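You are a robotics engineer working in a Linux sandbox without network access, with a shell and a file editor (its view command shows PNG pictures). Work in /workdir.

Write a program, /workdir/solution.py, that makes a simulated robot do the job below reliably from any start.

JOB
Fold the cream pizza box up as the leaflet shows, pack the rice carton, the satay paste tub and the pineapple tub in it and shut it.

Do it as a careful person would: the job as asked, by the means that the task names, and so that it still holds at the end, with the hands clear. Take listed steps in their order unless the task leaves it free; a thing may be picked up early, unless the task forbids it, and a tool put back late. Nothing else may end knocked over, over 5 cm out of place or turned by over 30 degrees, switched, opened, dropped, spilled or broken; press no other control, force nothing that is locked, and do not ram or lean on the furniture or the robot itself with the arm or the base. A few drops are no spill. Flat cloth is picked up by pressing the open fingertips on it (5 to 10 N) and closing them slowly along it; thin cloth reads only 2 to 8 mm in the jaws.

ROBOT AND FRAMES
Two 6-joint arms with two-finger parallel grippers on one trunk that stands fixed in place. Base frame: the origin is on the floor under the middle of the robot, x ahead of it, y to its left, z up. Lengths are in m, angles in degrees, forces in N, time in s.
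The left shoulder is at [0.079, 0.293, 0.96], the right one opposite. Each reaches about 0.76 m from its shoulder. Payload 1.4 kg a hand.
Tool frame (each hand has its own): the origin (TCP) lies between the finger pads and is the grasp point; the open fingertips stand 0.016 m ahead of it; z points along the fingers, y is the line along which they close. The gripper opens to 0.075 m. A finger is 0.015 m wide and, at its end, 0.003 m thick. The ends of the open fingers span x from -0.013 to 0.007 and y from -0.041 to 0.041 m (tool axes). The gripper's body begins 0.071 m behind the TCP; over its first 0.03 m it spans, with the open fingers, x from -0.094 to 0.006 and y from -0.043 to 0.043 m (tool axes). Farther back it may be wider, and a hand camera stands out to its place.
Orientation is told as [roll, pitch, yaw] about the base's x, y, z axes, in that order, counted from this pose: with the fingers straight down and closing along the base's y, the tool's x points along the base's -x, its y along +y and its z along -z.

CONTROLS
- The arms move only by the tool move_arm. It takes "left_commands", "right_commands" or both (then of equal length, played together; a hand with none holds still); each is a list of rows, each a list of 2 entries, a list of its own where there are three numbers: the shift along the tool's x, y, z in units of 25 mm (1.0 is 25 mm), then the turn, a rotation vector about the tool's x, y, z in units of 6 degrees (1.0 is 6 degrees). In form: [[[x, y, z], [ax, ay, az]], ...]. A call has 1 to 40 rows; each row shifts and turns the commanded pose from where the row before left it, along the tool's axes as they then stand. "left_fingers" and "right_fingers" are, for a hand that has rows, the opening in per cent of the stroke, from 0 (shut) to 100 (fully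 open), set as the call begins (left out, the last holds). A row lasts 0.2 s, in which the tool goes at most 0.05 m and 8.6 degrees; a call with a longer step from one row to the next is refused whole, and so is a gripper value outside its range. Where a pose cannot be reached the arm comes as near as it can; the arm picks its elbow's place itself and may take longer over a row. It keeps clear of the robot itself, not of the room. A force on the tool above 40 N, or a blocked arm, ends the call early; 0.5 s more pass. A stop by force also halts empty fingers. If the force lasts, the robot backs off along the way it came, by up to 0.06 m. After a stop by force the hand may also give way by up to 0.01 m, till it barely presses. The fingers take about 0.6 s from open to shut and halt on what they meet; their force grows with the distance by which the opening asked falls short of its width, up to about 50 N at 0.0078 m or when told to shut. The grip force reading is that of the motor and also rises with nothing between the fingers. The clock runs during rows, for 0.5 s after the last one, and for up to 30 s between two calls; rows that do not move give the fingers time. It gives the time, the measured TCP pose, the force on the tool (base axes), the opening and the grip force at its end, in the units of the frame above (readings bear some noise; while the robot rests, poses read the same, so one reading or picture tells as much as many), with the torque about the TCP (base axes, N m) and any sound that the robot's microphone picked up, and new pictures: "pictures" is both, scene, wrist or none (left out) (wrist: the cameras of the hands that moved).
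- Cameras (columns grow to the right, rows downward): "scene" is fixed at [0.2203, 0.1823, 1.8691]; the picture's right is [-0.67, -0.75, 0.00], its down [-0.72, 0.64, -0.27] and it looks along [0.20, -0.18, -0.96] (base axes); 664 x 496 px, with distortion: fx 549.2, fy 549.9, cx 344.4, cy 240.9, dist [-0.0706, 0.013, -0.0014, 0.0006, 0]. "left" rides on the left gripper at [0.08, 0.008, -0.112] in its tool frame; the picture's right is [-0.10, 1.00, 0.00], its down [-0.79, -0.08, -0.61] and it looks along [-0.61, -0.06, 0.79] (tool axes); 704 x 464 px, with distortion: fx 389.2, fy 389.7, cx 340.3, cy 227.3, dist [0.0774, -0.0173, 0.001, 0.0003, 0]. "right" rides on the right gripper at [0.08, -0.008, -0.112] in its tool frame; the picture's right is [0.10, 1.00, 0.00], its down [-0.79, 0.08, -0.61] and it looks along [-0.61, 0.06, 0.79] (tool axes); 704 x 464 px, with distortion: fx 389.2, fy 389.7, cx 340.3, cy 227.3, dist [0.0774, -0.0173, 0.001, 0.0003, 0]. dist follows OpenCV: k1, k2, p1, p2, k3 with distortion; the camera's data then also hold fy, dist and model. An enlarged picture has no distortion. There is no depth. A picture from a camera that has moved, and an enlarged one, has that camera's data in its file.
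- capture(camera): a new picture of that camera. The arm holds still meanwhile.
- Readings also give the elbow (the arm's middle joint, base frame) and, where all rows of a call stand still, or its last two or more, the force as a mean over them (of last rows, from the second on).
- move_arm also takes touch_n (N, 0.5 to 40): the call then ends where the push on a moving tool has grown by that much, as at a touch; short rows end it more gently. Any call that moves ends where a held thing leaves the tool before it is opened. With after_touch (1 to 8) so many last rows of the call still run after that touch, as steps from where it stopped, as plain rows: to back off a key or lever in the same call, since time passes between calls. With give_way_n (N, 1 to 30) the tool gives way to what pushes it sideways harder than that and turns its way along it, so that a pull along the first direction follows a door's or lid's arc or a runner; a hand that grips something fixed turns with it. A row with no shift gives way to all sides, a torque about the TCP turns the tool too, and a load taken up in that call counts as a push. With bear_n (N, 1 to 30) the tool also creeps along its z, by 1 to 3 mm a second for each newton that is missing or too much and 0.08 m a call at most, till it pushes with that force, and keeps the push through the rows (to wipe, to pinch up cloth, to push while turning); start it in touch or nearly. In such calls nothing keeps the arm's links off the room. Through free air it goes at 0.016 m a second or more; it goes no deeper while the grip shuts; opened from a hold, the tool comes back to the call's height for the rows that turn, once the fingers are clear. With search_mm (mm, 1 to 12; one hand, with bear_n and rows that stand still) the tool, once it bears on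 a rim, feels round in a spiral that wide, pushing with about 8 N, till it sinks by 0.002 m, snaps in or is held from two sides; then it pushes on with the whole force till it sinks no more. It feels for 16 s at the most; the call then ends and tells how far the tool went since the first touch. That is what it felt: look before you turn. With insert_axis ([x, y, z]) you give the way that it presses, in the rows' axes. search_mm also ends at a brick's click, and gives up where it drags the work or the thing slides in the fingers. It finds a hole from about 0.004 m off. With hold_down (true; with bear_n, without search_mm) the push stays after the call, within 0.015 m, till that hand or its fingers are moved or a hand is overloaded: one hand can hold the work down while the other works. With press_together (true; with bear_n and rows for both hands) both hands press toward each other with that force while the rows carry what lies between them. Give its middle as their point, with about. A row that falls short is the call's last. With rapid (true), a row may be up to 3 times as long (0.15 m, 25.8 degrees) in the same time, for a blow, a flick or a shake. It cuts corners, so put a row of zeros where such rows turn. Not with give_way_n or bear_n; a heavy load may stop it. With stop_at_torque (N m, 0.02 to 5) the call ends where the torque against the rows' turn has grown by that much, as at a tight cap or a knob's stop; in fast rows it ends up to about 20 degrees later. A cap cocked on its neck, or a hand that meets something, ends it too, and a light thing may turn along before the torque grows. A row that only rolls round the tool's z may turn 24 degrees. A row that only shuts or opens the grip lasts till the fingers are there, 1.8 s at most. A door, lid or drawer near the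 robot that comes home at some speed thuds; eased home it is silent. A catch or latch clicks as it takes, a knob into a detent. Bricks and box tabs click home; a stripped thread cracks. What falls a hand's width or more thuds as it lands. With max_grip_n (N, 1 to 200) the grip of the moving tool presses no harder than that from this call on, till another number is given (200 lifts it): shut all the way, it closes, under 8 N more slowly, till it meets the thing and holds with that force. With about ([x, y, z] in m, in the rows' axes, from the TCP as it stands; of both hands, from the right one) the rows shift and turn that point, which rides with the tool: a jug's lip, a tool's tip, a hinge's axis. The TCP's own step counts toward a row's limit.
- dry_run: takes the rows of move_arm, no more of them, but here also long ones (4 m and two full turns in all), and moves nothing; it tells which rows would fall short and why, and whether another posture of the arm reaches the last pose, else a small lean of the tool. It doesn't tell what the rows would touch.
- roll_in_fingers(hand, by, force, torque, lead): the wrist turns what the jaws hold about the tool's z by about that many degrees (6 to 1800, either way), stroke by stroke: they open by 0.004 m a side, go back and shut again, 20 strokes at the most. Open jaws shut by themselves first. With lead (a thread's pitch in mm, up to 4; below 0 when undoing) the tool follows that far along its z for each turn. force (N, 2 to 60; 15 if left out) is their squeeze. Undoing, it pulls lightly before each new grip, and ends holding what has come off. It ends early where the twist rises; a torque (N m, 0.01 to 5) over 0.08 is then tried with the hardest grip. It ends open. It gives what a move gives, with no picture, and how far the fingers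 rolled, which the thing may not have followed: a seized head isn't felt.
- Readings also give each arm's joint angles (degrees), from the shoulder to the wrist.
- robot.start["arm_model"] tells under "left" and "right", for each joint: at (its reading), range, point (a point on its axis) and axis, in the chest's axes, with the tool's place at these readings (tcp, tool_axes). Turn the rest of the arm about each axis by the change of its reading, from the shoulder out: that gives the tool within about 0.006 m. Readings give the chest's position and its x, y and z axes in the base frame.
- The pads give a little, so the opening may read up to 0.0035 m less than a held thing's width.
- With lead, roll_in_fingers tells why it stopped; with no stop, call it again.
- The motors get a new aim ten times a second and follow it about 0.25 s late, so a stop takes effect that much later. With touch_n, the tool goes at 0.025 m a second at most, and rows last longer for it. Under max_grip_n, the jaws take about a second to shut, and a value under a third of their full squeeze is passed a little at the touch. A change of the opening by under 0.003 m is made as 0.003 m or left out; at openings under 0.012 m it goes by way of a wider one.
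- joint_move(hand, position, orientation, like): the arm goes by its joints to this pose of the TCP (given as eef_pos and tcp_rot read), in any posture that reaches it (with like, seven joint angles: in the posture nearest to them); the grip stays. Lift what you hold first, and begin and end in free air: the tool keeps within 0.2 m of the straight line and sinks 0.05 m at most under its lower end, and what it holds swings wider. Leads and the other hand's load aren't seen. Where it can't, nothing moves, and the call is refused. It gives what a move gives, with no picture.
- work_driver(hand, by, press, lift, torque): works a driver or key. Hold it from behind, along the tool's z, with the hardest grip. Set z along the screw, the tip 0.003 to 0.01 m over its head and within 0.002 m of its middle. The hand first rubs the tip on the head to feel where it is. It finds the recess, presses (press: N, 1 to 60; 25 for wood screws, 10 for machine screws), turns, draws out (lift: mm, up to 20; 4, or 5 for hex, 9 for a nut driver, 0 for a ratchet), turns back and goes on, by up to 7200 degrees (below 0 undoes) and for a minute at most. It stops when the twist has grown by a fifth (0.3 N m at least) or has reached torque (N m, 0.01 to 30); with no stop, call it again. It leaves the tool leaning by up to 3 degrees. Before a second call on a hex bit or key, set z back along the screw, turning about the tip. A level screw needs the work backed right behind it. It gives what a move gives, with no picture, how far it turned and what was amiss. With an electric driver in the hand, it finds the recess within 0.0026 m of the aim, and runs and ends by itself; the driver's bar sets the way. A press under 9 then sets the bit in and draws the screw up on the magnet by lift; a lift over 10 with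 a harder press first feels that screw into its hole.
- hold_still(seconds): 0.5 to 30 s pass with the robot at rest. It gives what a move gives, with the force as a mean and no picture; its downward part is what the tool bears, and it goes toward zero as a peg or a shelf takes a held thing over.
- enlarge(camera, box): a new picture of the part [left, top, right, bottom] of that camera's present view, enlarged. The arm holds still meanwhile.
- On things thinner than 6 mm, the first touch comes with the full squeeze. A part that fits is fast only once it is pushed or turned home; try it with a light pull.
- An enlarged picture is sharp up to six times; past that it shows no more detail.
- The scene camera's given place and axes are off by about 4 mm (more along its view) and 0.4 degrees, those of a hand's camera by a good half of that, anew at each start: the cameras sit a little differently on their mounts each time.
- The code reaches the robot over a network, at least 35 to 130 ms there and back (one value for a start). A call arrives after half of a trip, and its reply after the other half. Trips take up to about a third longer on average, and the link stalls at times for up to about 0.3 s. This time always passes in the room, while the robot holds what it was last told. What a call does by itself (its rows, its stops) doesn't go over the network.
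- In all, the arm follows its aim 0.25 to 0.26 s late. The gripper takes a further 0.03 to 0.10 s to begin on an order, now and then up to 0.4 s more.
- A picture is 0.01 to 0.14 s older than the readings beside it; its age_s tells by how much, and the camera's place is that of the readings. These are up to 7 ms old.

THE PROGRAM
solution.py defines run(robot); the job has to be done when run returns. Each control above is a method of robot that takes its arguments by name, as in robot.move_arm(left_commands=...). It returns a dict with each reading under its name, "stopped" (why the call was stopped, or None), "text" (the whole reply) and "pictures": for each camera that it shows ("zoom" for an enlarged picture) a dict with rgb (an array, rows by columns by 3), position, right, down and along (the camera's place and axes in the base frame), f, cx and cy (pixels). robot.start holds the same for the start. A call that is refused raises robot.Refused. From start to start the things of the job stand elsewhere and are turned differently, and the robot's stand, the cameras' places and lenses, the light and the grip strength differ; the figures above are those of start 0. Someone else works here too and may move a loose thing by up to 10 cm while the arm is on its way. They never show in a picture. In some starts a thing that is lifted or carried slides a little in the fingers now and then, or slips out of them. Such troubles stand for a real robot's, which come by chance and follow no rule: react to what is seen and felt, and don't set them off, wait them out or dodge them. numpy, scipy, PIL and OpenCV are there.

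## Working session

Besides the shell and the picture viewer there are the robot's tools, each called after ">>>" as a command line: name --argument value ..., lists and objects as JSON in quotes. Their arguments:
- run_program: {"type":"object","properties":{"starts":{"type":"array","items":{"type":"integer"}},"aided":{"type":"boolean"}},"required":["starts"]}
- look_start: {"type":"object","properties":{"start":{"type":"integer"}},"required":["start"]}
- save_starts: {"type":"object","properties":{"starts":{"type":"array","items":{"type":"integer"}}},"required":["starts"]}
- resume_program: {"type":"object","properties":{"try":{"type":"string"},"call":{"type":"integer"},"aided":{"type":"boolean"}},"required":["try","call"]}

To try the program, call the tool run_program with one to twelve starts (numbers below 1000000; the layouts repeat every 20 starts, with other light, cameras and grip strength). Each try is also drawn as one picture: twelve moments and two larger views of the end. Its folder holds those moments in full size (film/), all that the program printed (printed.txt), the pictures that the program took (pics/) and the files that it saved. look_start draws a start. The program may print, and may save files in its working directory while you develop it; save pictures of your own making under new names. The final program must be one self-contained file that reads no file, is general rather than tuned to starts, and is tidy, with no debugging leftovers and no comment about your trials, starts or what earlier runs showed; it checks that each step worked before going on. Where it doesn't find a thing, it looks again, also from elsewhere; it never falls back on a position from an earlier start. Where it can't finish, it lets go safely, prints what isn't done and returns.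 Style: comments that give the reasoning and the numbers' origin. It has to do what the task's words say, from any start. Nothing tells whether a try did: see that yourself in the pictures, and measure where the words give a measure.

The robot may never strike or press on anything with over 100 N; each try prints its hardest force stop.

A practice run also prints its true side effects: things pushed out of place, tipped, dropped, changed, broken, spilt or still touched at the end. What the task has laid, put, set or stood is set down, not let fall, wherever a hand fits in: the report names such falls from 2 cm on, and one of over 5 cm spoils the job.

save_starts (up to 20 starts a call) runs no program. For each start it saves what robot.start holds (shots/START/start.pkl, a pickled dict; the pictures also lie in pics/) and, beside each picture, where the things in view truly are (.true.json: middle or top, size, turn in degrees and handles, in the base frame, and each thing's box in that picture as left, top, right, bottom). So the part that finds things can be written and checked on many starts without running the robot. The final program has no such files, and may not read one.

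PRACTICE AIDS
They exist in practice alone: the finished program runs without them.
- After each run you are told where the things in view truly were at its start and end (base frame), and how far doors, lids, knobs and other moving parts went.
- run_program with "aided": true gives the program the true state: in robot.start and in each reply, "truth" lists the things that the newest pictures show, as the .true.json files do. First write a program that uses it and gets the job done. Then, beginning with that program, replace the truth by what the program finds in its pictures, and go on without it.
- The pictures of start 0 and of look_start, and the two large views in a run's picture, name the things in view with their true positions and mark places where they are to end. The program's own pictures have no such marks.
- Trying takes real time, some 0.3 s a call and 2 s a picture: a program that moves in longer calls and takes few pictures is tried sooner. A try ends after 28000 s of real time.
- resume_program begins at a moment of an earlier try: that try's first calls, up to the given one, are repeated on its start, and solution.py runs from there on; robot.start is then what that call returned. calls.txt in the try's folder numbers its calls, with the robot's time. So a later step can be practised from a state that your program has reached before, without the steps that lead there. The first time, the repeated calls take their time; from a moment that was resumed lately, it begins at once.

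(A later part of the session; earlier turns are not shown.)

```bash
cd /workdir; cat src/j_tray.py src/k_place.py
```

```text
# ------------------------------------------------------------------------------------------------ folding the tray
# A crease keeps about 0.58 of what it has been bent beyond 14 degrees. The long ones take about 0.25 N m, an ear's
# 0.07 N m; the forces below are these over the lever, plus what keeps a pad from slipping (friction about 1).

def plan_tip(bench, box, s):
    """A flat side is too short to be lifted by its edge against its crease. So it is held down instead, and the whole
    blank is swung up about that crease by the opposite edge, at five times the lever."""
    frame, far, rise = box.frame, 'side' + MARK[-s], A([0, 3, 6, 10, 15, 21, 28, 35, 42, 50])
    d, pivot, swing = s * frame.ex, frame.at(s * 81.5, 0, 1.5), turn(s * frame.ey, rise)
    rest = box.cloud(apart_from('side' + MARK[s])) - pivot
    card = np.vstack([pivot + rest @ turn(s * frame.ey, a).T for a in (25, 58)])
    pads = Pads(d, 0.06, (8, 14), LEANS, (-70, -30, 15, 60))
    edge = box.at(far, np.c_[-s * 126.3 + 0 * pads.place, pads.place, 1 + 0 * pads.place])
    points = pivot + apply(swing, (edge - pivot)[:, None]) - UP * np.clip(0.0448 * sind(box[far]), 0, 0.01)
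    forces = apply(swing, d * col(np.interp(rise, (20, 50), (7, 4))) + UP * col(np.minimum(2, rise / 5)))
    cost = 0.05 * abs(pads.tilt - 14) + 0.03 * pads.lean + 0.015 * abs(pads.place - 20)
    spots = [(s * 94, y, 0.02 * abs(y - 30)) for y in (-60, -30, 0, 30, 60)]
    return pair((Ways(arm, bench.room, pads.R, pads.tip, points, forces, cost, 0.06, 0.03 * UP - BESIDE * d,
                      (3, 0.04 * UP - AWAY * d)), holds(arm.other, bench.room, frame, spots, -20 * UP, card))
                for arm in bench.arms)


def tip_blank(bench, s):
    way, hold = planned(bench, plan_tip, s)
    out, side = -s * bench.box.frame.ex, 'side' + MARK[s]
    with held_down(bench, hold):
        catch_edge(bench, way, out, bench.box['side' + MARK[-s]] < 5)
        way.arm.move(*way.aims[1:], step=0.01, rest=5)
        ease_back(way, 3, out)
    bench.look({side: (0, 21, 45)})


def plan_side(bench, box, s):
    """A pad takes the side's edge from outside, then its face, and lays it nearly flat on the base."""
    frame, side, out = box.frame, 'side' + MARK[s], s * box.frame.ex
    angles = np.r_[np.arange(box[side], 171, 12), 176]
    along, normal = out * col(cosd(angles)) + UP * col(sind(angles)), UP * col(cosd(angles)) - out * col(sind(angles))
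    edge = 44.8 * along - 1.5 * normal - (UP + sind(8) * out) * col(np.interp(angles, (60, 90), (16, 9)))
    face = col(np.interp(angles, (90, 130, 176), (36, 38, 36))) * along - 2.5 * normal
    path = edge + (face - edge) * col(np.clip((angles - 78) / 12, 0, 1))
    path[:, 2] = np.maximum(path[:, 2], 0.5)
    forces = col(np.interp(angles, (60, 100), (6, 7.5))) * normal - col(np.interp(angles, (20, 60), (4, 0))) * along
    others = box.raised(apart_from(side))
    card = np.vstack([others] + [box.bent({side: a}).cloud(family(side)) for a in (90, 115, 140, 170)])
    options, sprung = [], int(np.searchsorted(angles, 88))
    for arm in bench.arms:      # each hand keeps to its own end of the box
        pads = Pads(-out, 0.045, (4, 8, 12), LEANS, (20, 45, 65))
        points = frame.at(s * 81.5, 0, 1.5) + (path + (arm.side * col(pads.place) * frame.ey)[:, None]) / 1000
        cost = 0.1 * abs(pads.tilt - 8) + 0.02 * pads.lean + 0.02 * pads.place
        spots = [(s * x, -arm.side * y, 0.03 * y + 0.04 * (15 - x)) for x in (15, -10) for y in (15, 40, 65)]
        options.append((Ways(arm, bench.room, pads.R, pads.tip, points, forces, cost, 0.045, 0.03 * UP + 0.012 * out,
                             (sprung, 0.04 * UP + AWAY * out), others, 0.014, 0.002),
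                        holds(arm.other, bench.room, frame, spots, 4 * out - 22 * UP, card)))
    return *pair(options), sprung


def raise_side(bench, s):
    way, hold, sprung = planned(bench, plan_side, s)
    arm, first, out = way.arm, way.aims[0], s * bench.box.frame.ex
    with held_down(bench, hold):
        bench.go(arm, way.hover, way.opening)
        arm.move(first.off(0.012 * out))
        arm.settle()
        arm.move(first.off(force=-4 * out), step=0.005)
        arm.lead(way.aims)
        arm.move(way.aims[-1].off(force=-14 * UP), step=0.01, rest=5)
        arm.move(*[aim.off() for aim in way.aims[:sprung:-1]], way.aims[sprung].off(AWAY * out), way.exit, step=0.012)
    # Pressed on the front and back walls, the ears have been bent outward.
    bench.look({'side' + MARK[s]: (5, 83, 110)}, *({end + ' ear' + MARK[s]: (-50, -31, 10)} for end in ('front', 'back')))


# The shut fingers' edges, as points about the tip (mm): whichever of them leads is what meets a panel.
FINGER_EDGES = np.vstack([np.linspace((x, s * y, 0), (far, s * wide, back), 34) for s in (-1, 1) for x, y, far, wide, back in
                          ((6, 3, 7, 25, -68), (-6, 3, -94, 20, -51), (0, 3, -30, 25, -68), (-6, 0, -94, 0, -51))])


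def leading(points, panel):
    """Of each row of points (flat frame), the one that meets the panel first when they come from outside."""
    return points[np.arange(len(points)), np.where(panel.depth(points) > 0, points[..., 2], -99).argmax(-1)]


def plan_ear(bench, box, ear):
    """Shut fingertips sweep the ear round from outside, low down, so that they do not tip the side outward."""
    frame, s, end = box.frame, 1 if ear[-1] == '+' else -1, 1 if 'back' in ear else -1
    angles = steps(min(box[ear], 60) - 16, 156, 20)
    R, lean, follow = upright_hands(frame, (0, 12, 24, 36), range(0, 360, 30), range(0, 360, 20), range(4))
    R = turn(UP, s * end * 0.3 * np.outer(follow, angles - 70)) @ R[:, None]
    reachable = [ik(arm.side, frame.at(s * 60, end * 80, 35), R[:, [0, -1]])[1].min(1) > -15 for arm in bench.arms]
    R, lean, follow = (v[np.any(reachable, 0)] for v in (R, lean, follow))
    spot, swept = A([s * 95, end * 124, 0]), box.bent({ear: angles})
    panel_axes = swept.placed(ear)[0]
    contact = np.stack([leading(spot + FINGER_EDGES @ np.swapaxes(R[:, k], 1, 2) @ panel_axes[k], PANELS[ear])
                        for k in range(len(angles))], 1)
    points = swept.at(ear, spot) - contact[..., 2:] * panel_axes[..., 2] / 1000
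    lever = abs(contact[..., 1]) - 83.5
    tipping = (abs(contact[..., 0]) - 81.5) / np.maximum(lever, 1) * cosd(angles)   # torque on the side per that on the ear
    cost = 6 * np.maximum(tipping.max(1) - 0.35, 0) + 1.5 * np.maximum(-tipping.min(1) - 0.35, 0) + \
        0.1 * contact[..., 2].mean(1) + 0.01 * lean + 0.15 * follow
    keep, sprung = (lever.min(1) > 18) & (cost < 9), int(np.searchsorted(angles, 58))
    others = box.raised(apart_from(ear))
    card = np.vstack([others] + [box.bent({ear: a}).cloud([ear]) for a in (60, 110, 150)])
    spots = [(x, -end * y, 0.005 * abs(y - 50) + 0.01 * abs(x)) for x in (-35, 0, 35) for y in (15, 50, 108)]
    return *pair((Ways(arm, bench.room, R[keep], TIP, points[keep], 1.5 * panel_axes[..., 2], cost[keep], 0.0, 0.05 * UP,
                       (sprung, 0.05 * UP), others), holds(arm.other, bench.room, frame, spots, -12 * UP, card, (0, 20, 40)))
                 for arm in bench.arms), sprung


def fold_ear(bench, ear):
    way, hold, sprung = planned(bench, plan_ear, ear)
    arm, side = way.arm, PANELS[ear].parent
    with held_down(bench, hold):
        bench.go(arm, way.hover, 0.0)
        arm.move(way.aims[0].off())
        arm.settle(1)
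        arm.lead(way.aims[1:], tries=2)
        bench.rig.wait(5)       # the crease gives a little more while it is held
        arm.move(*[aim.off() for aim in way.aims[sprung:][::-1]], way.exit, step=0.02)
    bench.look({side: (bench.box[side] - 25, bench.box[side] - 4, bench.box[side] + 8), ear: (-45, 88, 115)})


def plan_front(bench, box):
    """The front is lifted by the side edge of its far end: a pad pushing toward the crease would buckle the strip."""
    frame, options = box.frame, []
    angles = np.r_[box['front'] + A([0, 2, 4, 7, 11, 16]), steps(box['front'] + 22, 80, 7)]
    gained = np.minimum(angles - angles[0], 14)     # the strip's two short creases give while the load builds up
    lifted = box.bent({'front': angles, 'top': box['top'] + 0.47 * gained, 'inner': box['inner'] + 0.39 * gained})
    card = np.vstack([box.raised(), box.bent({'front': 80}).cloud(family('front'))])
    spots = [(x, y, 0.03 * abs(y + 30) + 0.01 * abs(x)) for x in (-35, 0, 35) for y in (-45, -25, -5, 20)]
    sprung, out = int(np.searchsorted(angles, 33)), -frame.ex
    pads = Pads(-out, 0.07, (8, 13), LEANS)
    forces = -5 * out + (frame.ey * col(sind(angles)) + UP * col(cosd(angles))) * col(np.minimum(3.1, gained / 4))
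    for arm in bench.arms:
        options.append((Ways(arm, bench.room, pads.R, pads.tip, lifted.at('inner', (-76.5, -172, 1)), forces,
                             0.05 * abs(pads.tilt - 13) + 0.03 * pads.lean, 0.07, 0.03 * UP + BESIDE * out,
                             (sprung, 0.04 * UP + AWAY * out), box.raised(apart_from('front')), 0.014, 0.002),
                        holds(arm.other, bench.room, frame, spots, 3 * out - 20 * UP, card)))
    return *pair(options), sprung


def lift_front(bench):
    way, hold, sprung = planned(bench, plan_front)
    out = -bench.box.frame.ex
    with held_down(bench, hold):
        catch_edge(bench, way, out, bench.box['front'] < 3)
        way.arm.move(*way.aims[1:], step=0.008, rest=20)
        ease_back(way, sprung, out)
    bench.look({'front': (0, 41, 70), 'top': (-5, 0, 10)})


# y and z (mm) of the fingertip that rolls the inner wall over the ears, and its push along y and z (N).
ROLL = A([(-165, 50, 0, 0), (-140, 72, 2, 2), (-112, 84, 3, 1), (-88, 86, 3, 0), (-74, 82, 5, -2), (-62, 72, 4, -5),
          (-55, 65, 3, -6), (-61, 62, 0, -6), (-58, 53, 0, -9), (-57, 44, 0, -11), (-57, 34, 0, -9), (-58, 24, 0, -7),
          (-59, 18, 0, -6)], float)


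def plan_roll(bench, box):
    """One finger pushes the front wall up and the inner wall over and down; the other is then outside the wall."""
    frame, pads = box.frame, Pads(box.frame.ey, 0.035, (0, 6), (-25, -12, 0, 12, 25), (-40, -10, 20))
    points = frame.at(np.c_[0 * ROLL[:, 0], ROLL[:, :2]]) + (col(pads.place) * frame.ex)[:, None] / 1000
    cost = 0.2 * pads.tilt + 0.08 * abs(pads.lean) + 0.03 * abs(pads.place + 10)
    card = np.vstack([box.raised(), box.bent({'front': 90, 'top': 0, 'inner': 0}).cloud(family('front'))])
    spots = [(x, y, 0.01 * abs(y - 20) + 0.01 * abs(x)) for x in (-35, 0, 35) for y in (-5, 20, 45)]
    walls = box.raised(['side-', 'side+', 'back ear-', 'back ear+'])
    return pair((Ways(arm, bench.room, pads.R, pads.tip * [1, -1, 1], points, ROLL[:, 2:] @ [frame.ey, UP], cost, 0.035,
                      -0.02 * frame.ey, (-1, 0.07 * UP - 0.008 * frame.ey), walls, 0.014, 0.006),
                 holds(arm.other, bench.room, frame, spots, -2 * frame.ey - 14 * UP, card)) for arm in bench.arms)


def roll_front(bench):
    way, hold = planned(bench, plan_roll)
    arm, frame, clicks = way.arm, bench.box.frame, bench.rig.clicks
    with held_down(bench, hold):
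        bench.go(arm, way.hover, way.opening)
        arm.move(way.aims[0])
        arm.settle()
        arm.lead(way.aims[1:], tries=2, most=18)
        last, arm.trim = way.aims[-1], np.zeros(6)
        pinch = Aim(last.p + 0.003 * UP - frame.ey * (82 + frame.local(last.p)[1]) / 1000, last.R)
        arm.grip(0.024, Aim(pinch.p + 0.006 * frame.ey, last.R, -8 * UP, last.tip))
        arm.move(pinch.off(0.006 * frame.ey), rest=1)
        arm.grip(0.0, pinch, max_grip_n=30)
        # Pinched, the inner wall stands with its tabs on the base. Under a push from above and an easing grip it
        # creeps till they find their slots.
        for push, squeezes in ((16, (18, 13, 10, 7, 4)), (22, (30, 18, 13, 10, 7, 4))):
            for squeeze in squeezes:
                arm.grip(0.0, pinch.off(force=-push * UP), 5, max_grip_n=squeeze)
            if bench.rig.clicks > clicks:
                break
        arm.grip(0.03, pinch, max_grip_n=200)
        arm.move(pinch.off(0.05 * UP))
        if bench.rig.clicks > clicks:       # a fingertip on the wall's top seats it fully
            top = Aim.at(frame.at(frame.local(pinch.point)[0], -83, WALL + CARD), pinch.R)
            arm.grip(0.0, top.off(0.015 * UP))
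            arm.settle(1)
            arm.move(top, top.off(force=-18 * UP), step=0.008, rest=3)
            arm.move(top.off(0.04 * UP), step=0.015)
    if bench.rig.clicks > clicks:
        bench.box = bench.box.bent(TRAY)
        bench.look({'front': (40, 90, 95)})
    else:
        bench.look({'front': (0, 55, 95), 'top': (0, 55, 100), 'inner': (0, 35, 100)})


TRAY = dict.fromkeys(family('front') + family('side-') + family('side+'), 90.0)


# ------------------------------------------------------------------------------------------------- moving the box

def between(start, goal, step=0.012):
    count = int(max(norm(goal.place[:2] - start.place[:2]) / step, abs(goal.place - start.place)[2:].max() / 3)) + 2
    return [Frame(*place) for place in np.linspace(start.place, goal.place, count)]


def fits(bench, box, spare=0.012):
    """Whether the box lies clear of all else, and so far on the table that its near side can be pressed down."""
    return bench.room.inside(box.frame.origin) > 0.094 + spare and bench.room.box_gap(box) > spare


def sweeps_clear(bench, box, goal):
    least = min(0.008, bench.room.box_gap(box) - 0.002)
    return all(bench.room.box_gap(box.put(frame)) > least for frame in between(box.frame, goal, 0.02))


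def places(bench, box, yaws, tilt=0.0, near=0.3, spare=0.012):
    """Frames where the box fits, with their cost, cheapest first: both arms do best midway between their shoulders,
    0.32 m ahead of them. near weighs the distance from where the box is; the first of the yaws is preferred."""
    x, y, k = grid(np.arange(0.32, 0.5, 0.01), np.arange(-0.02, 0.3, 0.0125), range(len(yaws)))
    cost = 100 * (np.hypot(x - 0.385, 0.6 * (y - 0.05)) + near * norm(np.c_[x, y] - box.frame.place[:2])) + 0.8 * k
    for i in np.argsort(cost):
        frame = Frame(x[i], y[i], yaws[int(k[i])], tilt)
        if bench.room.inside(frame.origin) > 0.094 + spare and fits(bench, box.put(frame), spare):
            yield frame, cost[i]


def best_place(bench, box, plan, candidates, most, enough):
    """Of up to most places, unlike each other, the one where plan comes cheapest. Stops when enough of them do."""
    tried, good = [], []
    for frame, cost in candidates:
        if all(abs((frame.place - other.place) / [0.025, 0.03, 6, 1]).max() > 1 for other in tried):
            tried.append(frame)
            try:
                good.append((plan(bench, box.put(frame))[0].cost + 0.5 * cost, len(tried), frame))
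            except NoWay:
                pass
            if len(tried) == most or len(good) == enough:
                break
    if not good:
        raise NoWay('there is no place on the table where the arms can do it')
    return min(good)[2]


FLAT_YAWS = (-4, -11, 3)    # with the lid toward the left arm and the front toward the right one


def planned(bench, plan, *args):
    """The plan for a step on the blank, which is first slid to a better place if the arms cannot do it here."""
    if fits(bench, bench.box, 0.003):
        try:
            return plan(bench, bench.box, *args)
        except NoWay:
            pass
    bring(bench, best_place(bench, bench.box, lambda *at: plan(*at, *args), places(bench, bench.box, FLAT_YAWS), 20, 3))
    return plan(bench, bench.box, *args)


def drags(arm, bench, frames, spots):
    """Ways to drag the blank with a fingertip. Card slides on the table at half the friction that a pad has on it."""
    R, lean, place = upright_hands(frames[0], (0, 20, 40), range(0, 360, 45), range(0, 360, 45), range(len(spots)))
    points = A([frame.at(np.c_[spots, [CARD] * len(spots)]) for frame in frames]).swapaxes(0, 1)[place]
    keep = hand_gap(points[:, 0] - R @ TIP, R, 0.0, bench.box.raised()) > 0.01
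    travel = np.gradient(points, axis=1)
    forces = 3.7 * travel / col(norm(travel) + 2e-4) - 7 * UP
    on_table = bench.room.inside(points).min(1) > 0.015
    keep, cost = keep & on_table, 0.03 * lean + 0.5 * place
    return Ways(arm, bench.room, R[keep], TIP, points[keep], forces[keep], cost[keep], leave=(-1, 0.03 * UP))


def plan_slide(bench, goal):
    """One finger only shifts the blank; to turn it takes one on the lid and one at the front."""
    frames = between(bench.box.frame, goal)
    if goal.place[2] == bench.box.frame.place[2]:
        return [cheapest(*(drags(arm, bench, frames, [(0, 0), (-45, 45), (-45, -45)]) for arm in bench.arms))]
    front = [(0, -110), (-45, -110)] if bench.box['front'] < 3 else []
    return pair([(drags(bench.left, bench, frames, [(0, 215), (0, 160), (-45, 160)]),
                  drags(bench.right, bench, frames, front + [(0, -30), (-35, -30)]))], together=True)


def slide(bench, goal):
    """Slides the blank to the goal, or to a stopover from where that can be done."""
    box, here = bench.box, bench.box.frame.place
    goal = Frame(*goal.place[:2], here[2]) if abs(goal.place[2] - here[2]) < 3.5 else goal
    offsets = np.stack(grid(*[np.arange(-0.06, 0.16, 0.02)] * 2), -1)
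    stopovers = [Frame(*goal.place[:2] + d, yaw) for d in offsets[np.argsort(norm(offsets))]
                 for yaw in {here[2], goal.place[2]} if norm(goal.place[:2] + d - here[:2]) > 0.025 or yaw != here[2]]
    for leg in [goal] + stopovers:
        if bench.room.inside(leg.origin) > 0.05 and bench.room.box_gap(box.put(leg)) > 0.008 and \
                sweeps_clear(bench, box, leg) and sweeps_clear(bench, box.put(leg), goal):
            try:
                ways = plan_slide(bench, leg)
                break
            except NoWay:
                continue
    else:
        raise NoWay('the blank cannot be slid to where the arms can work on it')
    for way in ways:
        bench.go(way.arm, way.hover, 0.0)
        way.arm.busy = True
    bench.confirm(ways[0].arm)
    for way in ways:
        way.arm.move(way.aims[0].off(0.008 * UP))
        way.arm.settle(1)
    bench.rig.move({w.arm: [w.aims[0].off(), w.aims[0].off(force=-7 * UP)] for w in ways}, {}, 0.004)
    bench.rig.move({w.arm: w.aims for w in ways}, {}, 0.049)
    for way in ways:
        way.arm.lead(way.aims[-1:])
        way.arm.busy = False
    bench.box = box.put(leg)
    bench.rig.move({w.arm: [w.aims[-1].off(force=-4 * UP), w.aims[-1].off(), w.exit] for w in ways}, {}, 0.012)
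    bench.look()


def bring(bench, goal):
    for attempt in range(5):
        off = abs(bench.box.frame.place - goal.place)
        if norm(off[:2]) < 0.008 + 0.004 * attempt and off[2] < 3.5 + attempt and fits(bench, bench.box, 0.004):
            return
        slide(bench, goal)
```

```bash
cd /workdir; cat src/l_lid.py src/n_run.py
```

```text
# ------------------------------------------------------------------------------------------------ folding the lid
# The right hand holds the finished tray by its double front wall, and turns it to where the left can work.

GRIPS = ((25, 0), (30, -45), (15, 0), (38, -45), (15, -45))     # lean, and place along the wall (mm)
WING_YAWS, WING_TILT = (55, 65, 45, 75, 85), 15.0       # the left wrist has the range for a wing only like this
LID_YAWS = (0, 9, -9, 18)
LID_UP = {'back': 30.0, 'lid': 11.0}
LID_FOLDED = {'back': 21.0, 'lid': 11.0, 'wing-': 88.0, 'wing+': 88.0, 'flap': 69.0}


def holding(bench, frames, grip):
    """The right hand's way while it holds the front wall of the tray in these frames."""
    lean, x = grip
    R = A([axes(frame.ex * sind(lean) - frame.ez * cosd(lean), -frame.ex) for frame in frames])
    return Ways(bench.right, bench.room, R[None], TIP, A([frame.at(x, -83, 20) for frame in frames]), -7 * UP, 0.0,
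                0.02, 0.05 * UP, (-1, 0.05 * UP))


def beside_grip(bench, box, grip, ways):
    return pair([(ways, holding(bench, [box.frame], grip))])


def carry_frames(bench, box, goal, grip):
    """The frames on a clear way to the goal: straight, or by a corner at which only the turn is left or done."""
    here, there = box.frame.place, goal.place
    for corner in (here, [*there[:2], *here[2:]], [*here[:2], *there[2:]], [there[0], *here[1:]],
                   [there[0], here[1], *there[2:]]):
        corner = Frame(*corner)
        frames = between(box.frame, corner, 0.015)[:-1] + between(corner, goal, 0.015)
        if sweeps_clear(bench, box, corner) and sweeps_clear(bench, box.put(corner), goal) and \
                len(holding(bench, frames, grip).cost):
            return frames
    raise NoWay('the tray cannot be taken there')


def station(bench, box, grip, plan, yaws, tilt=0.0):
    """Where to take the tray for a step."""
    def reached(_, there):
        found = plan(bench, there, grip)
        carry_frames(bench, box, there.frame, grip)
        return found

    candidates = (c for c in places(bench, box, yaws, tilt, 0.1) if len(holding(bench, c[:1], grip).cost))
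    return best_place(bench, box, reached, candidates, 60, 5)


def take_tray(bench):
    """Grips the front wall, in a way with which the steps still to come can be done."""
    box, arm = bench.box, bench.right
    ahead = box.bent(LID_UP) if box['back'] + box['lid'] < 25 else box
    for grip in GRIPS:
        try:
            way = cheapest(holding(bench, [box.frame], grip))
            if min(box['wing-'], box['wing+']) < WING_GOOD:
                station(bench, ahead, grip, plan_wings, WING_YAWS, WING_TILT)
            break
        except NoWay:
            continue
    else:
        bring(bench, next(places(bench, box, FLAT_YAWS))[0])
        raise Setback('the front wall was out of reach')
    aim = way.aims[0]
    bench.go(arm, way.hover, 0.038)
    bench.confirm(arm)
    arm.move(aim.off(0.032 * UP))
    arm.settle()
    arm.move(aim.off(), step=0.01)
    if not 0.006 < arm.grip(0.0, max_grip_n=30) < 0.016:        # the double wall is 10 mm thick
        raise Setback('the front wall is not between the fingers')
    arm.move(aim, step=0.01)
    arm.busy, bench.grip, bench.held_at = True, grip, box.frame


def carry(bench, goal):
    frames = carry_frames(bench, bench.box.put(bench.held_at), goal, bench.grip)
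    arm, aims = bench.right, cheapest(holding(bench, frames, bench.grip)).aims
    swept = cKDTree(np.vstack([bench.box.put(frame).raised() for frame in frames[::2]]))
    left = bench.left.bodies()[0]
    if (swept.query(beads(left))[0] - BEAD_RADIUS).min() < ROOMY or \
            arms_gap(left, holding(bench, frames, bench.grip).bodies[0, 0]).min() < ROOMY:
        bench.rest(bench.left)
    arm.move(*[aim.off(0.001 * UP) for aim in aims])
    arm.settle()
    arm.move(aims[-1])
    bench.box, bench.held_at = bench.box.put(goal), goal
    bench.look()


def held_plan(bench, plan, yaws, tilt=0.0, whole=None):
    """The plan for a step on the held tray, which is first taken to where this step (or whole) can be done."""
    if bench.grip and norm(bench.box.frame.local(bench.held_at.at(0, -83, 0)) - [0, -83, 0]) > 20:
        let_go(bench)
    if not bench.grip:
        take_tray(bench)
    try:
        if bench.held_at.place[3] == tilt:
            return plan(bench, bench.box, bench.grip)
    except NoWay:
        pass
    carry(bench, station(bench, bench.box.put(bench.held_at), bench.grip, whole or plan, yaws, tilt))
    return plan(bench, bench.box, bench.grip)


def let_go(bench):
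    arm = bench.right
    if bench.held_at.place[3]:
        carry(bench, Frame(*bench.held_at.place[:3]))
    way = cheapest(holding(bench, [bench.held_at], bench.grip))
    arm.move(way.aims[0].off())
    arm.grip(0.03, max_grip_n=200)
    arm.move(way.exit, step=0.015)
    arm.busy, bench.grip = False, None


def lid_rise(box):
    """The angle by which the flap's edge stands up about the back wall's crease."""
    _, y, z = box.frame.local(box.at('flap', (0, 331, 1.5)))
    return np.degrees(np.arctan2(z - 1.5, y - 86.5))


def plan_lid(bench, box, grip):
    """A pad lifts the flap's edge: first off the table, and once it stays up a little, from below to past upright."""
    frame, start = box.frame, lid_rise(box)
    flat = start < 3
    if flat:
        angles, opening, tilt, follow, deep = A([0, 1.5, 3, 5, 8, 12, 17, 23, 30, 38]), 0.06, 4, 0.55, 0.0
    else:
        angles, opening, tilt, follow, deep = np.r_[start, start + 2, steps(start + 5, 106, 7)], 0.035, 16, -0.28, 0.012
    lifted = box.bent({'back': np.minimum(angles, 90), 'lid': np.maximum(angles - 90, 0), 'flap': 0.0})
    _, along, normal = np.moveaxis(lifted.placed('flap')[0], -1, 0)
    pads = Pads(-frame.ey, opening, (tilt,), (0, 15, 30))
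    R, over = turn(frame.ex, follow * (angles - angles[0])) @ pads.R[:, None], col(np.clip((angles - 70) / 20, 0, 1))
    points = lifted.at('flap', (0, 331, 1)) + (R[..., 2] * (1 - over) - along * over) * deep
    forces = normal * col(np.minimum(1.4, 0.12 * (angles - angles[0]))) - along * col(np.interp(angles, (30, 75), (3.5, 0)))
    sprung = len(angles) // 3 + 1
    ways = Ways(bench.left, bench.room, R, pads.tip, points, forces, 0.1 * pads.lean, opening,
                0.03 * UP + BESIDE * frame.ey, (sprung, 0.04 * UP + AWAY * frame.ey))
    return beside_grip(bench, box, grip, ways)[0], flat, sprung


def raise_lid(bench):
    way, flat, sprung = held_plan(bench, plan_lid, LID_YAWS)
    out = bench.box.frame.ey
    catch_edge(bench, way, out, flat)
    way.arm.move(*way.aims[1:], step=0.012)
    ease_back(way, sprung, out)
    bench.look({'back': (0, 7, 25)} if flat else {'back': (0, 30, 50), 'lid': (-3, 11, 25)})


def smoothest(margins, swings):
    """For each row of margins, the lid's swing to use: far from the joints' limits, and changing slowly from nil."""
    costs = np.maximum(20 - margins, 0) ** 2 + 1e4 * (margins < 5) + 0.5 * abs(swings)
    total, came_from, columns = costs[0] + 1e6 * (swings != 0), [], np.arange(len(swings))
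    for row in costs[1:]:
        options = A([total, np.r_[total[1:], 1e9] + 3, np.r_[1e9, total[:-1]] + 3])
        came_from.append(columns + A([0, 1, -1])[options.argmin(0)])
        total = row + options.min(0)
    path = [total.argmin()]
    for row in came_from[::-1]:
        path.append(row[path[-1]])
    return A(path[::-1])


def plan_wing(bench, box, grip, s):
    """The lid is too soft to push a wing against, so the wing is pinched from its upper end and twisted about its
    crease. The lid may be swung meanwhile where that spares the wrist."""
    angles, swings, lean = steps(min(box['wing' + MARK[s]], 100), 168, 8), np.arange(-24, 25, 6.), 30
    swung = box.bent({'back': box['back'] + 0.55 * swings, 'lid': box['lid'] + 0.45 * swings})
    across, along, normal = np.moveaxis(swung.placed('lid')[0], -1, 0)
    wing = s * across * cosd(angles)[:, None, None] + normal * sind(angles)[:, None, None]
    R = axes(-along * cosd(lean) - wing * sind(lean), -wing)
    points = swung.at('lid', (s * 77, 264.5, 1.5)) + 0.029 * wing
    q, margins = ik(bench.left.side, points - R @ TIP, R)
    margins = np.minimum(margins, 1000 * body_gap(Posture(bench.left.side, q).capsules(0.01)) + 5)
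    for j, swing in enumerate(swings):
        if bench.room.box_gap(box.bent({name: swung[name][j] for name in ('back', 'lid')})) < 0.008:
            margins[:, j] = -20
    path = np.arange(len(angles)), smoothest(margins, swings)
    R, sprung = R[path], int(np.searchsorted(angles, 89))
    ways = Ways(bench.left, bench.room, R[None], TIP, points[path], NO_FORCE, 0.1 * abs(swings[path[1]]).mean(), 0.034,
                -0.05 * R[0, :, 2], (sprung, -0.06 * R[sprung, :, 2]))
    return beside_grip(bench, box, grip, ways)[0], sprung


def plan_wings(bench, box, grip):
    return max((plan_wing(bench, box, grip, s) for s in (1, -1)), key=lambda found: found[0].cost)


def pinch_card(bench, way):
    arm, aim = way.arm, way.aims[0]
    bench.go(arm, way.hover, way.opening)
    arm.move(aim.back(0.03))
    arm.settle()
    arm.move(aim, step=0.01)
    arm.settle(1)
    if not 0.001 < arm.grip(0.0, max_grip_n=200) < 0.006:       # the card reads 2 mm
        raise Setback('the card is not between the fingers')


def fold_wing(bench, s):
    way, sprung = held_plan(bench, lambda *at: plan_wing(*at, s), WING_YAWS, WING_TILT, plan_wings)
    pinch_card(bench, way)
    way.arm.move(*way.aims[1:], step=0.012, rest=5)
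    way.arm.move(*way.aims[sprung:][::-1])
    way.arm.grip(0.026, rest=2)
    way.arm.move(way.exit, step=0.015)
    bench.look(lid_doubt(bench.box), {'wing' + MARK[s]: (-5, 88, 125)})


def lid_doubt(box, back=0.0):
    return {'back': (box['back'] - 16, box['back'] + back, box['back'] + 8),
            'lid': (box['lid'] - 6, box['lid'], box['lid'] + 6)}


def plan_flap(bench, box, grip):
    """The flap is pinched and turned over, with the lid laid back so that the wrist can follow it."""
    keys = A([[box['back'], box['lid'], box['flap']], [18, 6, max(50, box['flap'])], [14, 6, 132], [22, 10, 70]])
    states = np.vstack([keys[:1]] + [np.linspace(a, b, int(abs(b - a).max() / 8) + 2)[1:] for a, b in zip(keys, keys[1:])])
    driven = box.bent(dict(zip(('back', 'lid', 'flap'), states.T)))
    side, lean, x = grid((-1, 1), (-40, -25, -12, 0, 12, 25, 40), (-30, 0, 30))
    z = heading(lean - 90)
    R = driven.placed('flap')[0] @ axes(z, col(side) * np.cross(UP, z))[:, None]
    points = driven.at('flap', np.c_[x, 307 + 0 * x, 1.5 + 0 * x][:, None])
    ways = Ways(bench.left, bench.room, R, TIP, points, NO_FORCE, 0.06 * abs(lean) + 0.02 * abs(x), 0.034,
                -0.06 * R[:, 0, :, 2], (-1, -0.06 * R[:, -1, :, 2]))
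    return beside_grip(bench, box, grip, ways)[:1]


def fold_flap(bench):
    way, = held_plan(bench, plan_flap, LID_YAWS, whole=plan_rest)
    pinch_card(bench, way)
    for first in range(1, len(way.aims), 3):
        way.arm.move(*way.aims[first:first + 3], step=0.012)
        way.arm.settle(1, 0.003)
    way.arm.grip(0.026, rest=2)
    way.arm.move(way.exit, step=0.015)
    bench.look(lid_doubt(bench.box, 21 - bench.box['back']), {'flap': (-10, 69, 110)})


def plan_rest(bench, box, grip):
    """The flap's plan, for a place where the box can also be packed and shut."""
    way, = plan_flap(bench, box, grip)
    way.cost += plan_end(bench, box, grip)[0].cost
    return way,


WING_GOOD = 80      # degrees from which a wing slides inside the side wall


# --------------------------------------------------------------------------------------------------------- the job

def back_off(bench):
    """Takes the push off both hands, sets down or opens what they hold, and lifts them clear."""
    for arm in sorted(bench.arms, key=lambda arm: arm.busy):
        arm.trim, arm.busy = np.zeros(6), False
        now, gap = arm.now(), float(arm.read('finger_gap'))
        try:
            if arm is bench.right and bench.load and gap > 0.02:
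                arm.move(now.off(UP * (TABLE + 0.01 - now.point[2])), step=0.005, touch_n=6)
        except Setback:     # the touch that was wanted
            now = arm.now()
        for part in (lambda: arm.move(now, step=0.01), lambda: gap > 0.001 and arm.grip(gap + 0.015, max_grip_n=200),
                     lambda: arm.move(now.back(0.03), now.back(0.03).off(0.03 * UP), step=0.012)):
            try:
                part()
            except Setback:
                pass
    if bench.grip:
        bench.box = bench.box.put(Frame(*bench.box.frame.place[:3]))
    bench.grip = bench.load = None


def insist(bench, what, step, good, fair=None, tries=4):
    """Repeats a step till the pictures show it done well; in the end it is enough if it is done fairly."""
    for _ in range(tries):
        if good():
            return
        try:
            step()
        except Setback as setback:
            print(f'{what}: {setback}')
            back_off(bench)
            bench.look_afresh()
    if not (fair or good)():
        raise GiveUp(what)


def bend_to(bench, crease, least, fair, step, *args):
    insist(bench, f'folding the {crease}', lambda: step(bench, *args), lambda: bench.box[crease] > least,
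           lambda: bench.box[crease] > fair)


def get_bearings(bench):
    bench.find_blank()
    bench.find_room(bench.calibrate(6, True))


def lay_out(bench):
    bring(bench, next(places(bench, bench.box, FLAT_YAWS, spare=0.018))[0])
    bench.calibrate(4, False)


def fold_tray(bench):
    for s in (1, -1):
        bend_to(bench, 'side' + MARK[s], 11, 8, tip_blank, s)
    for s in (1, -1):
        bend_to(bench, 'side' + MARK[s], 72, 62, raise_side, s)
    for ear in ('front ear+', 'front ear-', 'back ear+', 'back ear-'):
        bend_to(bench, ear, 76, 66, fold_ear, ear)
    bend_to(bench, 'front', 28, 22, lift_front)
    insist(bench, 'locking the front wall', lambda: roll_front(bench),
           lambda: min(bench.box[name] for name in family('front')) > 78)


def fold_lid(bench):
    insist(bench, 'raising the lid', lambda: raise_lid(bench), lambda: lid_rise(bench.box) > 28, tries=6)
    for s in (1, -1):
        bend_to(bench, 'wing' + MARK[s], WING_GOOD, 76, fold_wing, s)
    bend_to(bench, 'flap', 58, 50, fold_flap)
    held_plan(bench, plan_end, LID_YAWS)
    let_go(bench)
    bench.look()


def fill(bench):
    for item in bench.room.items:
        insist(bench, f'packing the {item.name}', lambda: pack(bench, item), lambda: is_packed(bench, item))


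def is_packed(bench, item):
    item.packed = False
    if item.frame:
        corners = item.frame.at(500 * item.size * (TUB_LABEL / 0.0185 if item.round else block((-1, 1), (-1, 1), (0,))))
        item.packed = abs(bench.box.frame.local(corners)[:, :2] - [0, 2]).max() < 72
    return item.packed


def close(bench):
    insist(bench, 'shutting the lid', lambda: shut(bench), lambda: bench.box['back'] + bench.box['lid'] > 174, tries=1)
    for arm in bench.arms:
        bench.rest(arm)


STAGES = [get_bearings, lay_out, fold_tray, fold_lid, fill, close]
```

```bash
cd /workdir; cat src/m_pack.py; cat dev/hook.py
```

```text
# ------------------------------------------------------------------------------------------- packing and shutting

GRASP_HEIGHT = 0.013        # of the fingertips over what a thing stands on, m
GRASP_LEANS = (25, 32, 18)  # with the camera's side lowered, which keeps the fingers' broad side over the walls


def grasps(bench, item, point, azimuths, lean, opening, card=NO_LOAD):
    side = heading(A(azimuths, float))
    return Ways(bench.right, bench.room, axes(-UP * cosd(lean) - side * sind(lean), side), TIP, point[None], NO_FORCE,
                0.1 * abs(lean - 25), opening, 0.07 * UP, (0, 0.07 * UP), card, clear=0.001, but=item)


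def putting(bench, box, item, lean):
    return grasps(bench, item, box.frame.at(*item.spot, CARD + 1000 * GRASP_HEIGHT), box.frame.place[2] + A([180, 0]),
                  lean, item.size[1] + 0.008, box.raised())


def plan_pack(bench, box, item):
    """The same lean for taking and putting, so that the thing stays upright."""
    azimuths = np.arange(0, 360, 15) if item.round else item.frame.place[2] + A([0, 180])
    point, found = item.frame.origin + UP * (item.foot - TABLE + GRASP_HEIGHT), []
    for lean in GRASP_LEANS:
        takes, puts = grasps(bench, item, point, azimuths, lean, STROKE, box.raised()), putting(bench, box, item, lean)
        if len(takes.cost) and len(puts.cost):
            put = puts[0]
            roll = abs(ik(-1, takes.poses[0][:, 0], takes.poses[1][:, 0])[0] - ik(-1, put.hover.p, put.hover.R)[0])[:, 5]
            cost = takes.cost + put.cost + 0.02 * roll
            found.append((cost.min(), lean, takes[cost.argmin()], put))
    if not found:
        raise NoWay(f'the {item.name} is out of reach')
    return min(found)[2:]


def pack(bench, item):
    arm = bench.right
    if not item.frame:
        bench.find(item)
    for _ in range(4):      # the hand's camera has the last word on where the thing is
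        take, put = plan_pack(bench, bench.box, item)
        before = item.frame
        bench.go(arm, take.hover, STROKE)
        if not bench.spot(item, bench.take(arm), 0.04):
            bench.find(item)
        if norm(item.frame.origin - before.origin) < 0.015:
            break
    else:
        raise Setback(f'the {item.name} was not where it had been seen')
    take, put = plan_pack(bench, bench.box, item)
    if norm(turned(arm.aim.R, take.hover.R)) > 12:
        bench.go(arm, take.hover, STROKE)
    aim = take.aims[0]
    arm.move(aim.off(0.033 * UP))
    arm.settle()
    arm.move(aim, step=0.01)
    arm.settle(1)
    if abs(arm.grip(0.0, max_grip_n=15) - item.size[1]) > 0.007:
        raise Setback(f'the {item.name} is not between the fingers')
    corners = item.frame.at(500 * item.size * block((-1, 0, 1), (-1, 1), (0, 2))) + UP * (item.foot - TABLE)
    load, item.frame = (corners - aim.p) @ aim.R, None
    bench.load = item
    arm.move(take.exit, step=0.02)
    bench.go(arm, put.hover, item.size[1], load)
    bench.confirm(arm)
    aim = put.aims[0]
    arm.move(aim.off(0.05 * UP))
    arm.settle()
    arm.move(aim.off(0.004 * UP), step=0.01)
    arm.settle(1)
    arm.move(aim.off(force=-2 * UP), step=0.004)
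    width = float(arm.read('finger_gap'))
    arm.grip(width + 0.008, aim.off(), 2, max_grip_n=200)
    bench.load = None
    arm.move(put.exit, step=0.015)
    item.frame, item.foot = Frame(*aim.point[:2], bench.box.frame.place[2]), TABLE + CARD / 1000
    if not bench.spot(item, bench.take(arm), 0.04):
        bench.find(item)


def lowered(box, inclination):
    """The box with its lid pushed to this inclination; the back wall goes first, till it meets the sides."""
    back = np.interp(inclination, (20, 45, 125), (10, 22, 90))
    return box.bent({'back': back, 'lid': inclination - back})


def lid_push(box, inclination, force=None):
    """Points on the lid's outside and forces: near its far edge at first, nearer its hinge once the lid is over."""
    there, far = lowered(box, inclination), np.interp(inclination, (45, 115, 130), (151, 88, 90))
    beneath = (163 - far) * np.tan(np.radians(np.maximum(0, 63 - inclination)))     # the finger's flank meets it first
    force = np.interp(inclination, (41, 100, 160), (0.3, 1.8, 3)) if force is None else force
    return there.at('lid', np.stack(np.broadcast_arrays(25, 131.5 + far, -2 - beneath), -1)), \
        there.along('lid', UP) * col(force)


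# y and z (mm) of the right fingertip and its push along y and z (N): it stops the box from sliding, stands back
# while the flap comes over, and then tucks the flap behind the front wall.
TUCK = A([(-92, 30, 0, 0), (-112, 35, 0, 0), (-112, 60, 0, 0), (-96, 60, 0, 0), (-87, 58, 2, -1), (-78, 55, 3, -1),
          (-70, 53, 4, -1), (-85, 54, 0, 0)], float)
LID_OVER, LID_LOW = 132, 163    # inclinations at which the back wall is upright, and the flap is at the front wall


def plan_shut(bench, box):
    frame = box.frame
    angles = np.r_[steps(box['back'] + box['lid'], LID_OVER, 5), steps(LID_OVER, LID_LOW, 3)[1:], 166, 169, 172, 180]
    points, forces = lid_push(box, angles)
    left, right = Pads(-frame.ey, 0.0, (45,), (0, 15)), Pads(frame.ey, 0.0, (15,), (0, 15, 30))
    start = -0.01 * lowered(box, angles[0]).along('lid', UP) - 0.06 * left.R[:, :, 2]
    pushes = Ways(bench.left, bench.room, left.R, TIP, points, forces, 0.2 * left.lean, 0.0, start, (-1, 0.04 * UP))
    tucks = Ways(bench.right, bench.room, right.R, TIP, frame.at(np.c_[0 * TUCK[:, 0] - 15, TUCK[:, :2]]),
                 TUCK[:, 2:] @ [frame.ey, UP], 0.1 * right.lean, 0.0, 0.04 * UP - 0.003 * frame.ey,
                 (-1, 0.035 * (UP - frame.ey)))
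    options = [(pushes.cost[i] + tucks.cost[j], i, j) for i in range(len(pushes.cost)) for j in range(len(tucks.cost))
               if arms_gap(pushes.bodies[i, 0, 1:-2, None], tucks.bodies[j, 0, 1:3]).min() > 0.005 and
               arms_gap(pushes.bodies[i, 0, -6:-2, None], tucks.bodies[j, :, 3:-1].reshape(-1, 23, 2, 3)).min() > 0.003]
    if not options:
        raise NoWay('the two hands find no room to shut the lid')
    cost, i, j = min(options)
    push = pushes[i]
    push.cost = cost
    return push, tucks[j], angles


def plan_end(bench, box, _):
    """The plan for shutting, for a place where the box can also be packed."""
    box = box.bent(LID_FOLDED)
    push, *_ = plan_shut(bench, box)
    push.cost += max(cheapest(*(putting(bench, box, item, lean) for lean in GRASP_LEANS[:2])).cost
                     for item in bench.room.items)
    return push,


def shut(bench):
    push, tuck, angles = plan_shut(bench, bench.box)
    left, right, box = bench.left, bench.right, bench.box

    def lower(start, end):
        left.move(*[aim for aim, a in zip(push.aims, angles) if start < a <= end], step=0.012)
        if norm(left.read('ft_force')) > 14:
            raise Setback('the lid jams')

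    def bear(inclination, force):       # and a little toward the front, which keeps the back wall upright
        point, force = lid_push(box, inclination, force)
        left.move(Aim.at(point, push.hover.R, force - 2 * box.frame.ey), step=0.005)

    bench.go(right, tuck.hover, 0.0)
    bench.confirm(right)
    right.move(tuck.aims[0].off(-0.004 * box.frame.ey))
    right.settle()
    right.move(tuck.aims[0], step=0.005)
    with bench.staying(right):
        bench.go(left, push.hover, 0.0)
    left.move(push.hover.back(-0.06))
    left.settle(1)
    lower(0, 80)
    lower(80, LID_OVER)
    right.move(*tuck.aims[1:3])
    right.settle()
    lower(LID_OVER, 150)
    lower(150, LID_LOW)
    right.move(tuck.aims[3], step=0.005)
    bear(164, 4)
    right.lead(tuck.aims[4:7], 0.002)
    for inclination in (166, 169, 172):
        bear(inclination, 5)
    right.move(tuck.aims[7], tuck.exit, step=0.01)
    left.move(push.aims[-1].off(force=-2 * UP), step=0.004, rest=3)
    left.move(push.aims[-1].off(), push.exit, step=0.008)
    bench.box = box.bent({'back': 89.0, 'lid': 90.0, 'flap': 90.0})
    bench.look({'back': (10, 89, 92), 'lid': (0, 90, 97)})


# ================================================================ development hook
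import pickle,builtins,time,inspect,traceback,io,zlib,base64,resource
TRUTH_NAME={'side-':'left side','side+':'right side','front':'front wall','top':'wall top','inner':'inner wall','back':'back wall','lid':'lid','flap':'lid flap',
 'front ear-':'left front ear','front ear+':'right front ear','back ear-':'left back ear','back ear+':'right back ear','wing-':'left lid wing','wing+':'right lid wing'}
SHORT={'side-':'s-','side+':'s+','front':'F','top':'T','inner':'I','back':'B','lid':'L','flap':'fl','front ear-':'fe-','front ear+':'fe+','back ear-':'be-','back ear+':'be+','wing-':'w-','wing+':'w+'}
np.set_printoptions(precision=3,suppress=True,linewidth=220)
def log(*a):
    with open('log.txt','a') as f: builtins.print(f'[{H.calls} {H.t:.0f}]',*a,file=f)
def print(*a): builtins.print(*a); log('!!',*a)
def where(): return '/'.join(f.function for f in inspect.stack(0)[::-1] if f.filename==inspect.currentframe().f_code.co_filename and f.function not in ('<lambda>','insist','bend_to','_play','move','run','_run','where','call','g','do_job','<listcomp>'))
class Hook:
    def __init__(s): s.calls=0; s.t=0; s.T={}; s.stamp={}; s.gauge=(np.eye(3),np.zeros(3)); s.stage=0; s.nviews=0; s.jump={}
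    def note(s,r):
        s.t=r.get('t',s.t); t=r.get('truth')
        if t:
            for x in (t['things'] if isinstance(t,dict) else t): s.T[x['name']]=x; s.stamp[x['name']]=s.calls
H=Hook()
class Proxy:
    def __init__(s,robot): s._r=robot; s.start=robot.start; s.Refused=robot.Refused; H.note(robot.start)
    def __getattr__(s,name):
        f=getattr(s._r,name)
        def call(**k):
            H.calls+=1
            r=f(**k); H.note(r)
            odd=[l for l in r.get('text','').splitlines() if l.startswith('heard') or 'short by' in l or 'out of reach' in l]
            if r.get('stopped') or odd: log('   ~',where(),r.get('stopped'),[o[:150] for o in odd])
            return r
        return call
def true_frame():
    b=H.T.get('cream pizza box')
    if not b: return None
    c,yaw,tilt=A(b['centre']),b['yaw'],b['tilt']
    P={n:A(H.T['cream pizza box '+TRUTH_NAME[n]]['pivot']) for n in ('side-','side+','front','back') if H.stamp.get('cream pizza box '+TRUTH_NAME[n],-9)>=H.stamp['cream pizza box']-0}
    if len(P)==4:
        u,v=P['side+']-P['side-'],P['back']-P['front']; y2=np.degrees(np.arctan2(u[1]-v[0],u[0]+v[1])); yaw+=np.clip((y2-yaw+180)%360-180,-.5,.5)
        tilt=np.degrees(np.arcsin(v[2]/norm(v))) if abs(v[2])>.0011 else 0
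    F=Frame(0,0,yaw,tilt); return Frame(*(c-F.at(0,0,1.5))[:2],yaw,tilt)
def gauged(F):
    R,o=H.gauge; return Frame(*(R@A([*F.place[:2],0])+o)[:2],F.place[2]+np.degrees(np.arctan2(R[1,0],R[0,0])),F.place[3])
def true_box():
    F=true_frame()
    return F and Box(gauged(F),{n:H.T.get('cream pizza box '+t,{}).get('now',0) for n,t in TRUTH_NAME.items()})
def true_item(name):
    t=H.T.get(name); return t and gauged(Frame(*t['centre'][:2],t['yaw']))
def show(box): return f"{box.frame.place} "+' '.join(f'{SHORT[n]}{box[n]:.0f}' for n in CREASES if abs(box[n])>=1.5)
def plain(box): return box and (box.frame.place,dict(box.angles))
def record(d):
    with open('rec.pkl','ab') as f: pickle.dump(d,f)
_take=Bench.take
def take(self,arm=None,of=None):
    v=_take(self,arm,of); v.call=H.calls; c=v.camera
    record(dict(kind='view',call=H.calls,name=arm.name if arm else 'scene' if of is None else 'zoom',lens={k:x for k,x in c.picture.items() if k!='rgb'},position=c.position,R=c.R,open=zlib.compress(np.packbits(v.open).tobytes()),tint=v.tint,tag=where(),box=plain(self.box),truth=plain(true_box()),q=v.shot.q,
        items={i.name:(true_item(i.name).place,H.T[i.name]['foot_top_z'],H.T[i.name]['tilt'],H.stamp[i.name]) for i in self.room.items if i.name in H.T}))
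    return v
Bench.take=take
_play=Rig._play
def play(self,poses,options):
    first={a.name:a.command for a in self.arms}; tag=where()
    try: return _play(self,poses,options)
    finally:
        call=H.calls; film=None
        if FILM and not tag.endswith('/go') and 'settle' not in tag and (FILM==1 or any(w in tag for w in FILM.split(','))):
            self.robot.capture(camera='scene'); film=plain(true_box()); B=true_box()
            log('     .',tag.split('/')[-1],*[f'{a.name[0]} aim {B.frame.local(a.aim.point).round()} now {B.frame.local(a.now().point).round()} F {(a.read("ft_force")@B.frame.R).round()}' for a in poses],show(B))
        record(dict(kind='move',call=call,tag=tag,first=first,poses={a.name:w for a,w in poses.items()},options=options,text=self.reply['text'] if 'short' in self.reply['text'] or self.reply['stopped'] else '',film=film,
            arms={a.name:dict(aim=a.aim.point,force=a.aim.force,now=a.now().point,q=a.joints(),ft=a.read('ft_force'),gap=a.read('finger_gap'),trim=a.trim) for a in self.arms}))
Rig._play=play
_cal=Bench.calibrate
def calibrate(self,count,rough):
    views=_cal(self,count,rough); F,G=true_frame(),self.box.frame
    if F:
        R=turn(UP,G.place[2]-F.place[2]); H.gauge=R,G.origin-R@F.origin
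    log('calibrated',len(self.sightings),'blank',G.place,'true',F and F.place); record(dict(kind='cal',call=H.calls,errors=[self.left.errors,self.right.errors,self.scene_errors],gauge=H.gauge,box=plain(self.box)))
    return views
Bench.calibrate=calibrate
_room=Bench.find_room
def find_room(self,views):
    _room(self,views); r=self.room; log('room edge',r.edge.place,'leaflet',r.leaflet.place,'board',r.board.place,[i.frame and i.frame.place for i in r.items],'true',[true_item(i.name) and true_item(i.name).place for i in r.items])
Bench.find_room=find_room
_spot=Bench.spot
def spot(self,item,view,*a):
    ok=_spot(self,item,view,*a); t=true_item(item.name); log('  spot',item.name,ok,item.frame and item.frame.place,'true',t and t.place,H.T.get(item.name,{}).get('foot_top_z'),H.T.get(item.name,{}).get('tilt'))
    if CHEAT and t: item.frame=t; return True
    return ok
Bench.spot=spot
_track=Bench.track
def track(self,views,box,doubts):
    T=true_box(); record(dict(kind='track',call=H.calls,views=[v.call for v in views],box=plain(box),doubts=doubts,truth=plain(T),tag=where(),held=bool(self.grip),stamp={n:H.stamp.get('cream pizza box '+t,-1) for n,t in TRUTH_NAME.items()}))
    if CHEAT: log('  true',show(T)); return T
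    t0=time.process_time(); got=_track(self,views,box,doubts)
    if T:
        d=got.frame.place-T.frame.place
        log('  true',show(T),f'| err {d[0]*1000:.1f} {d[1]*1000:.1f} {d[2]:.1f} {d[3]:.1f}',' '.join(f'{SHORT[n]}{got[n]-T[n]:+.0f}' for n in CREASES if abs(got[n]-T[n])>=3),f'cpu {time.process_time()-t0:.1f}')
    else: log('  seen',show(got))
    return got
Bench.track=track
class Pk(pickle.Pickler):
    def persistent_id(s,o):
        if isinstance(o,type) and globals().get(o.__name__) is o: return ('c',o.__name__)
        if isinstance(o,Proxy): return ('robot',)
        if isinstance(o,np.ndarray) and o.ndim==3 and o.dtype==np.uint8: return ('rgb',o.shape)
class Un(pickle.Unpickler):
    def persistent_load(s,i): return globals()[i[1]] if i[0]=='c' else s.robot if i[0]=='robot' else np.broadcast_to(np.uint8(0),i[1])
def save(bench):
    f=io.BytesIO(); Pk(f).dump((bench,H.__dict__)); record(dict(kind='state',call=H.calls,data=zlib.compress(f.getvalue())))
def timed(name):
    f=globals()[name]
    def g(bench,*a,**k):
        if name not in ('slide','carry','back_off','take_tray','let_go'): save(bench)
        return f(bench,*a,**k)
    globals()[name]=g
for nm in 'slide tip_blank raise_side fold_ear lift_front roll_front raise_lid fold_wing fold_flap carry pack shut back_off take_tray let_go'.split(): timed(nm)
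def run(robot):
    robot=Proxy(robot); t0=time.time()
    if STATE:
        u=Un(io.BytesIO(zlib.decompress(base64.b64decode(STATE)))); u.robot=robot; bench,h=u.load(); H.__dict__.update(h); bench.rig.reply=robot.start
    else: bench=Bench(robot)
    try:
        for H.stage in range(H.stage,min(len(STAGES),UNTIL)):
            save(bench); log('STAGE',STAGES[H.stage].__name__); STAGES[H.stage](bench)
    except Exception:
        log(traceback.format_exc()[-1500:])
    log('END real',round(time.time()-t0),'cpu',round(time.process_time()),'mem',resource.getrusage(0).ru_maxrss//1000,'true',true_box() and show(true_box()))
```

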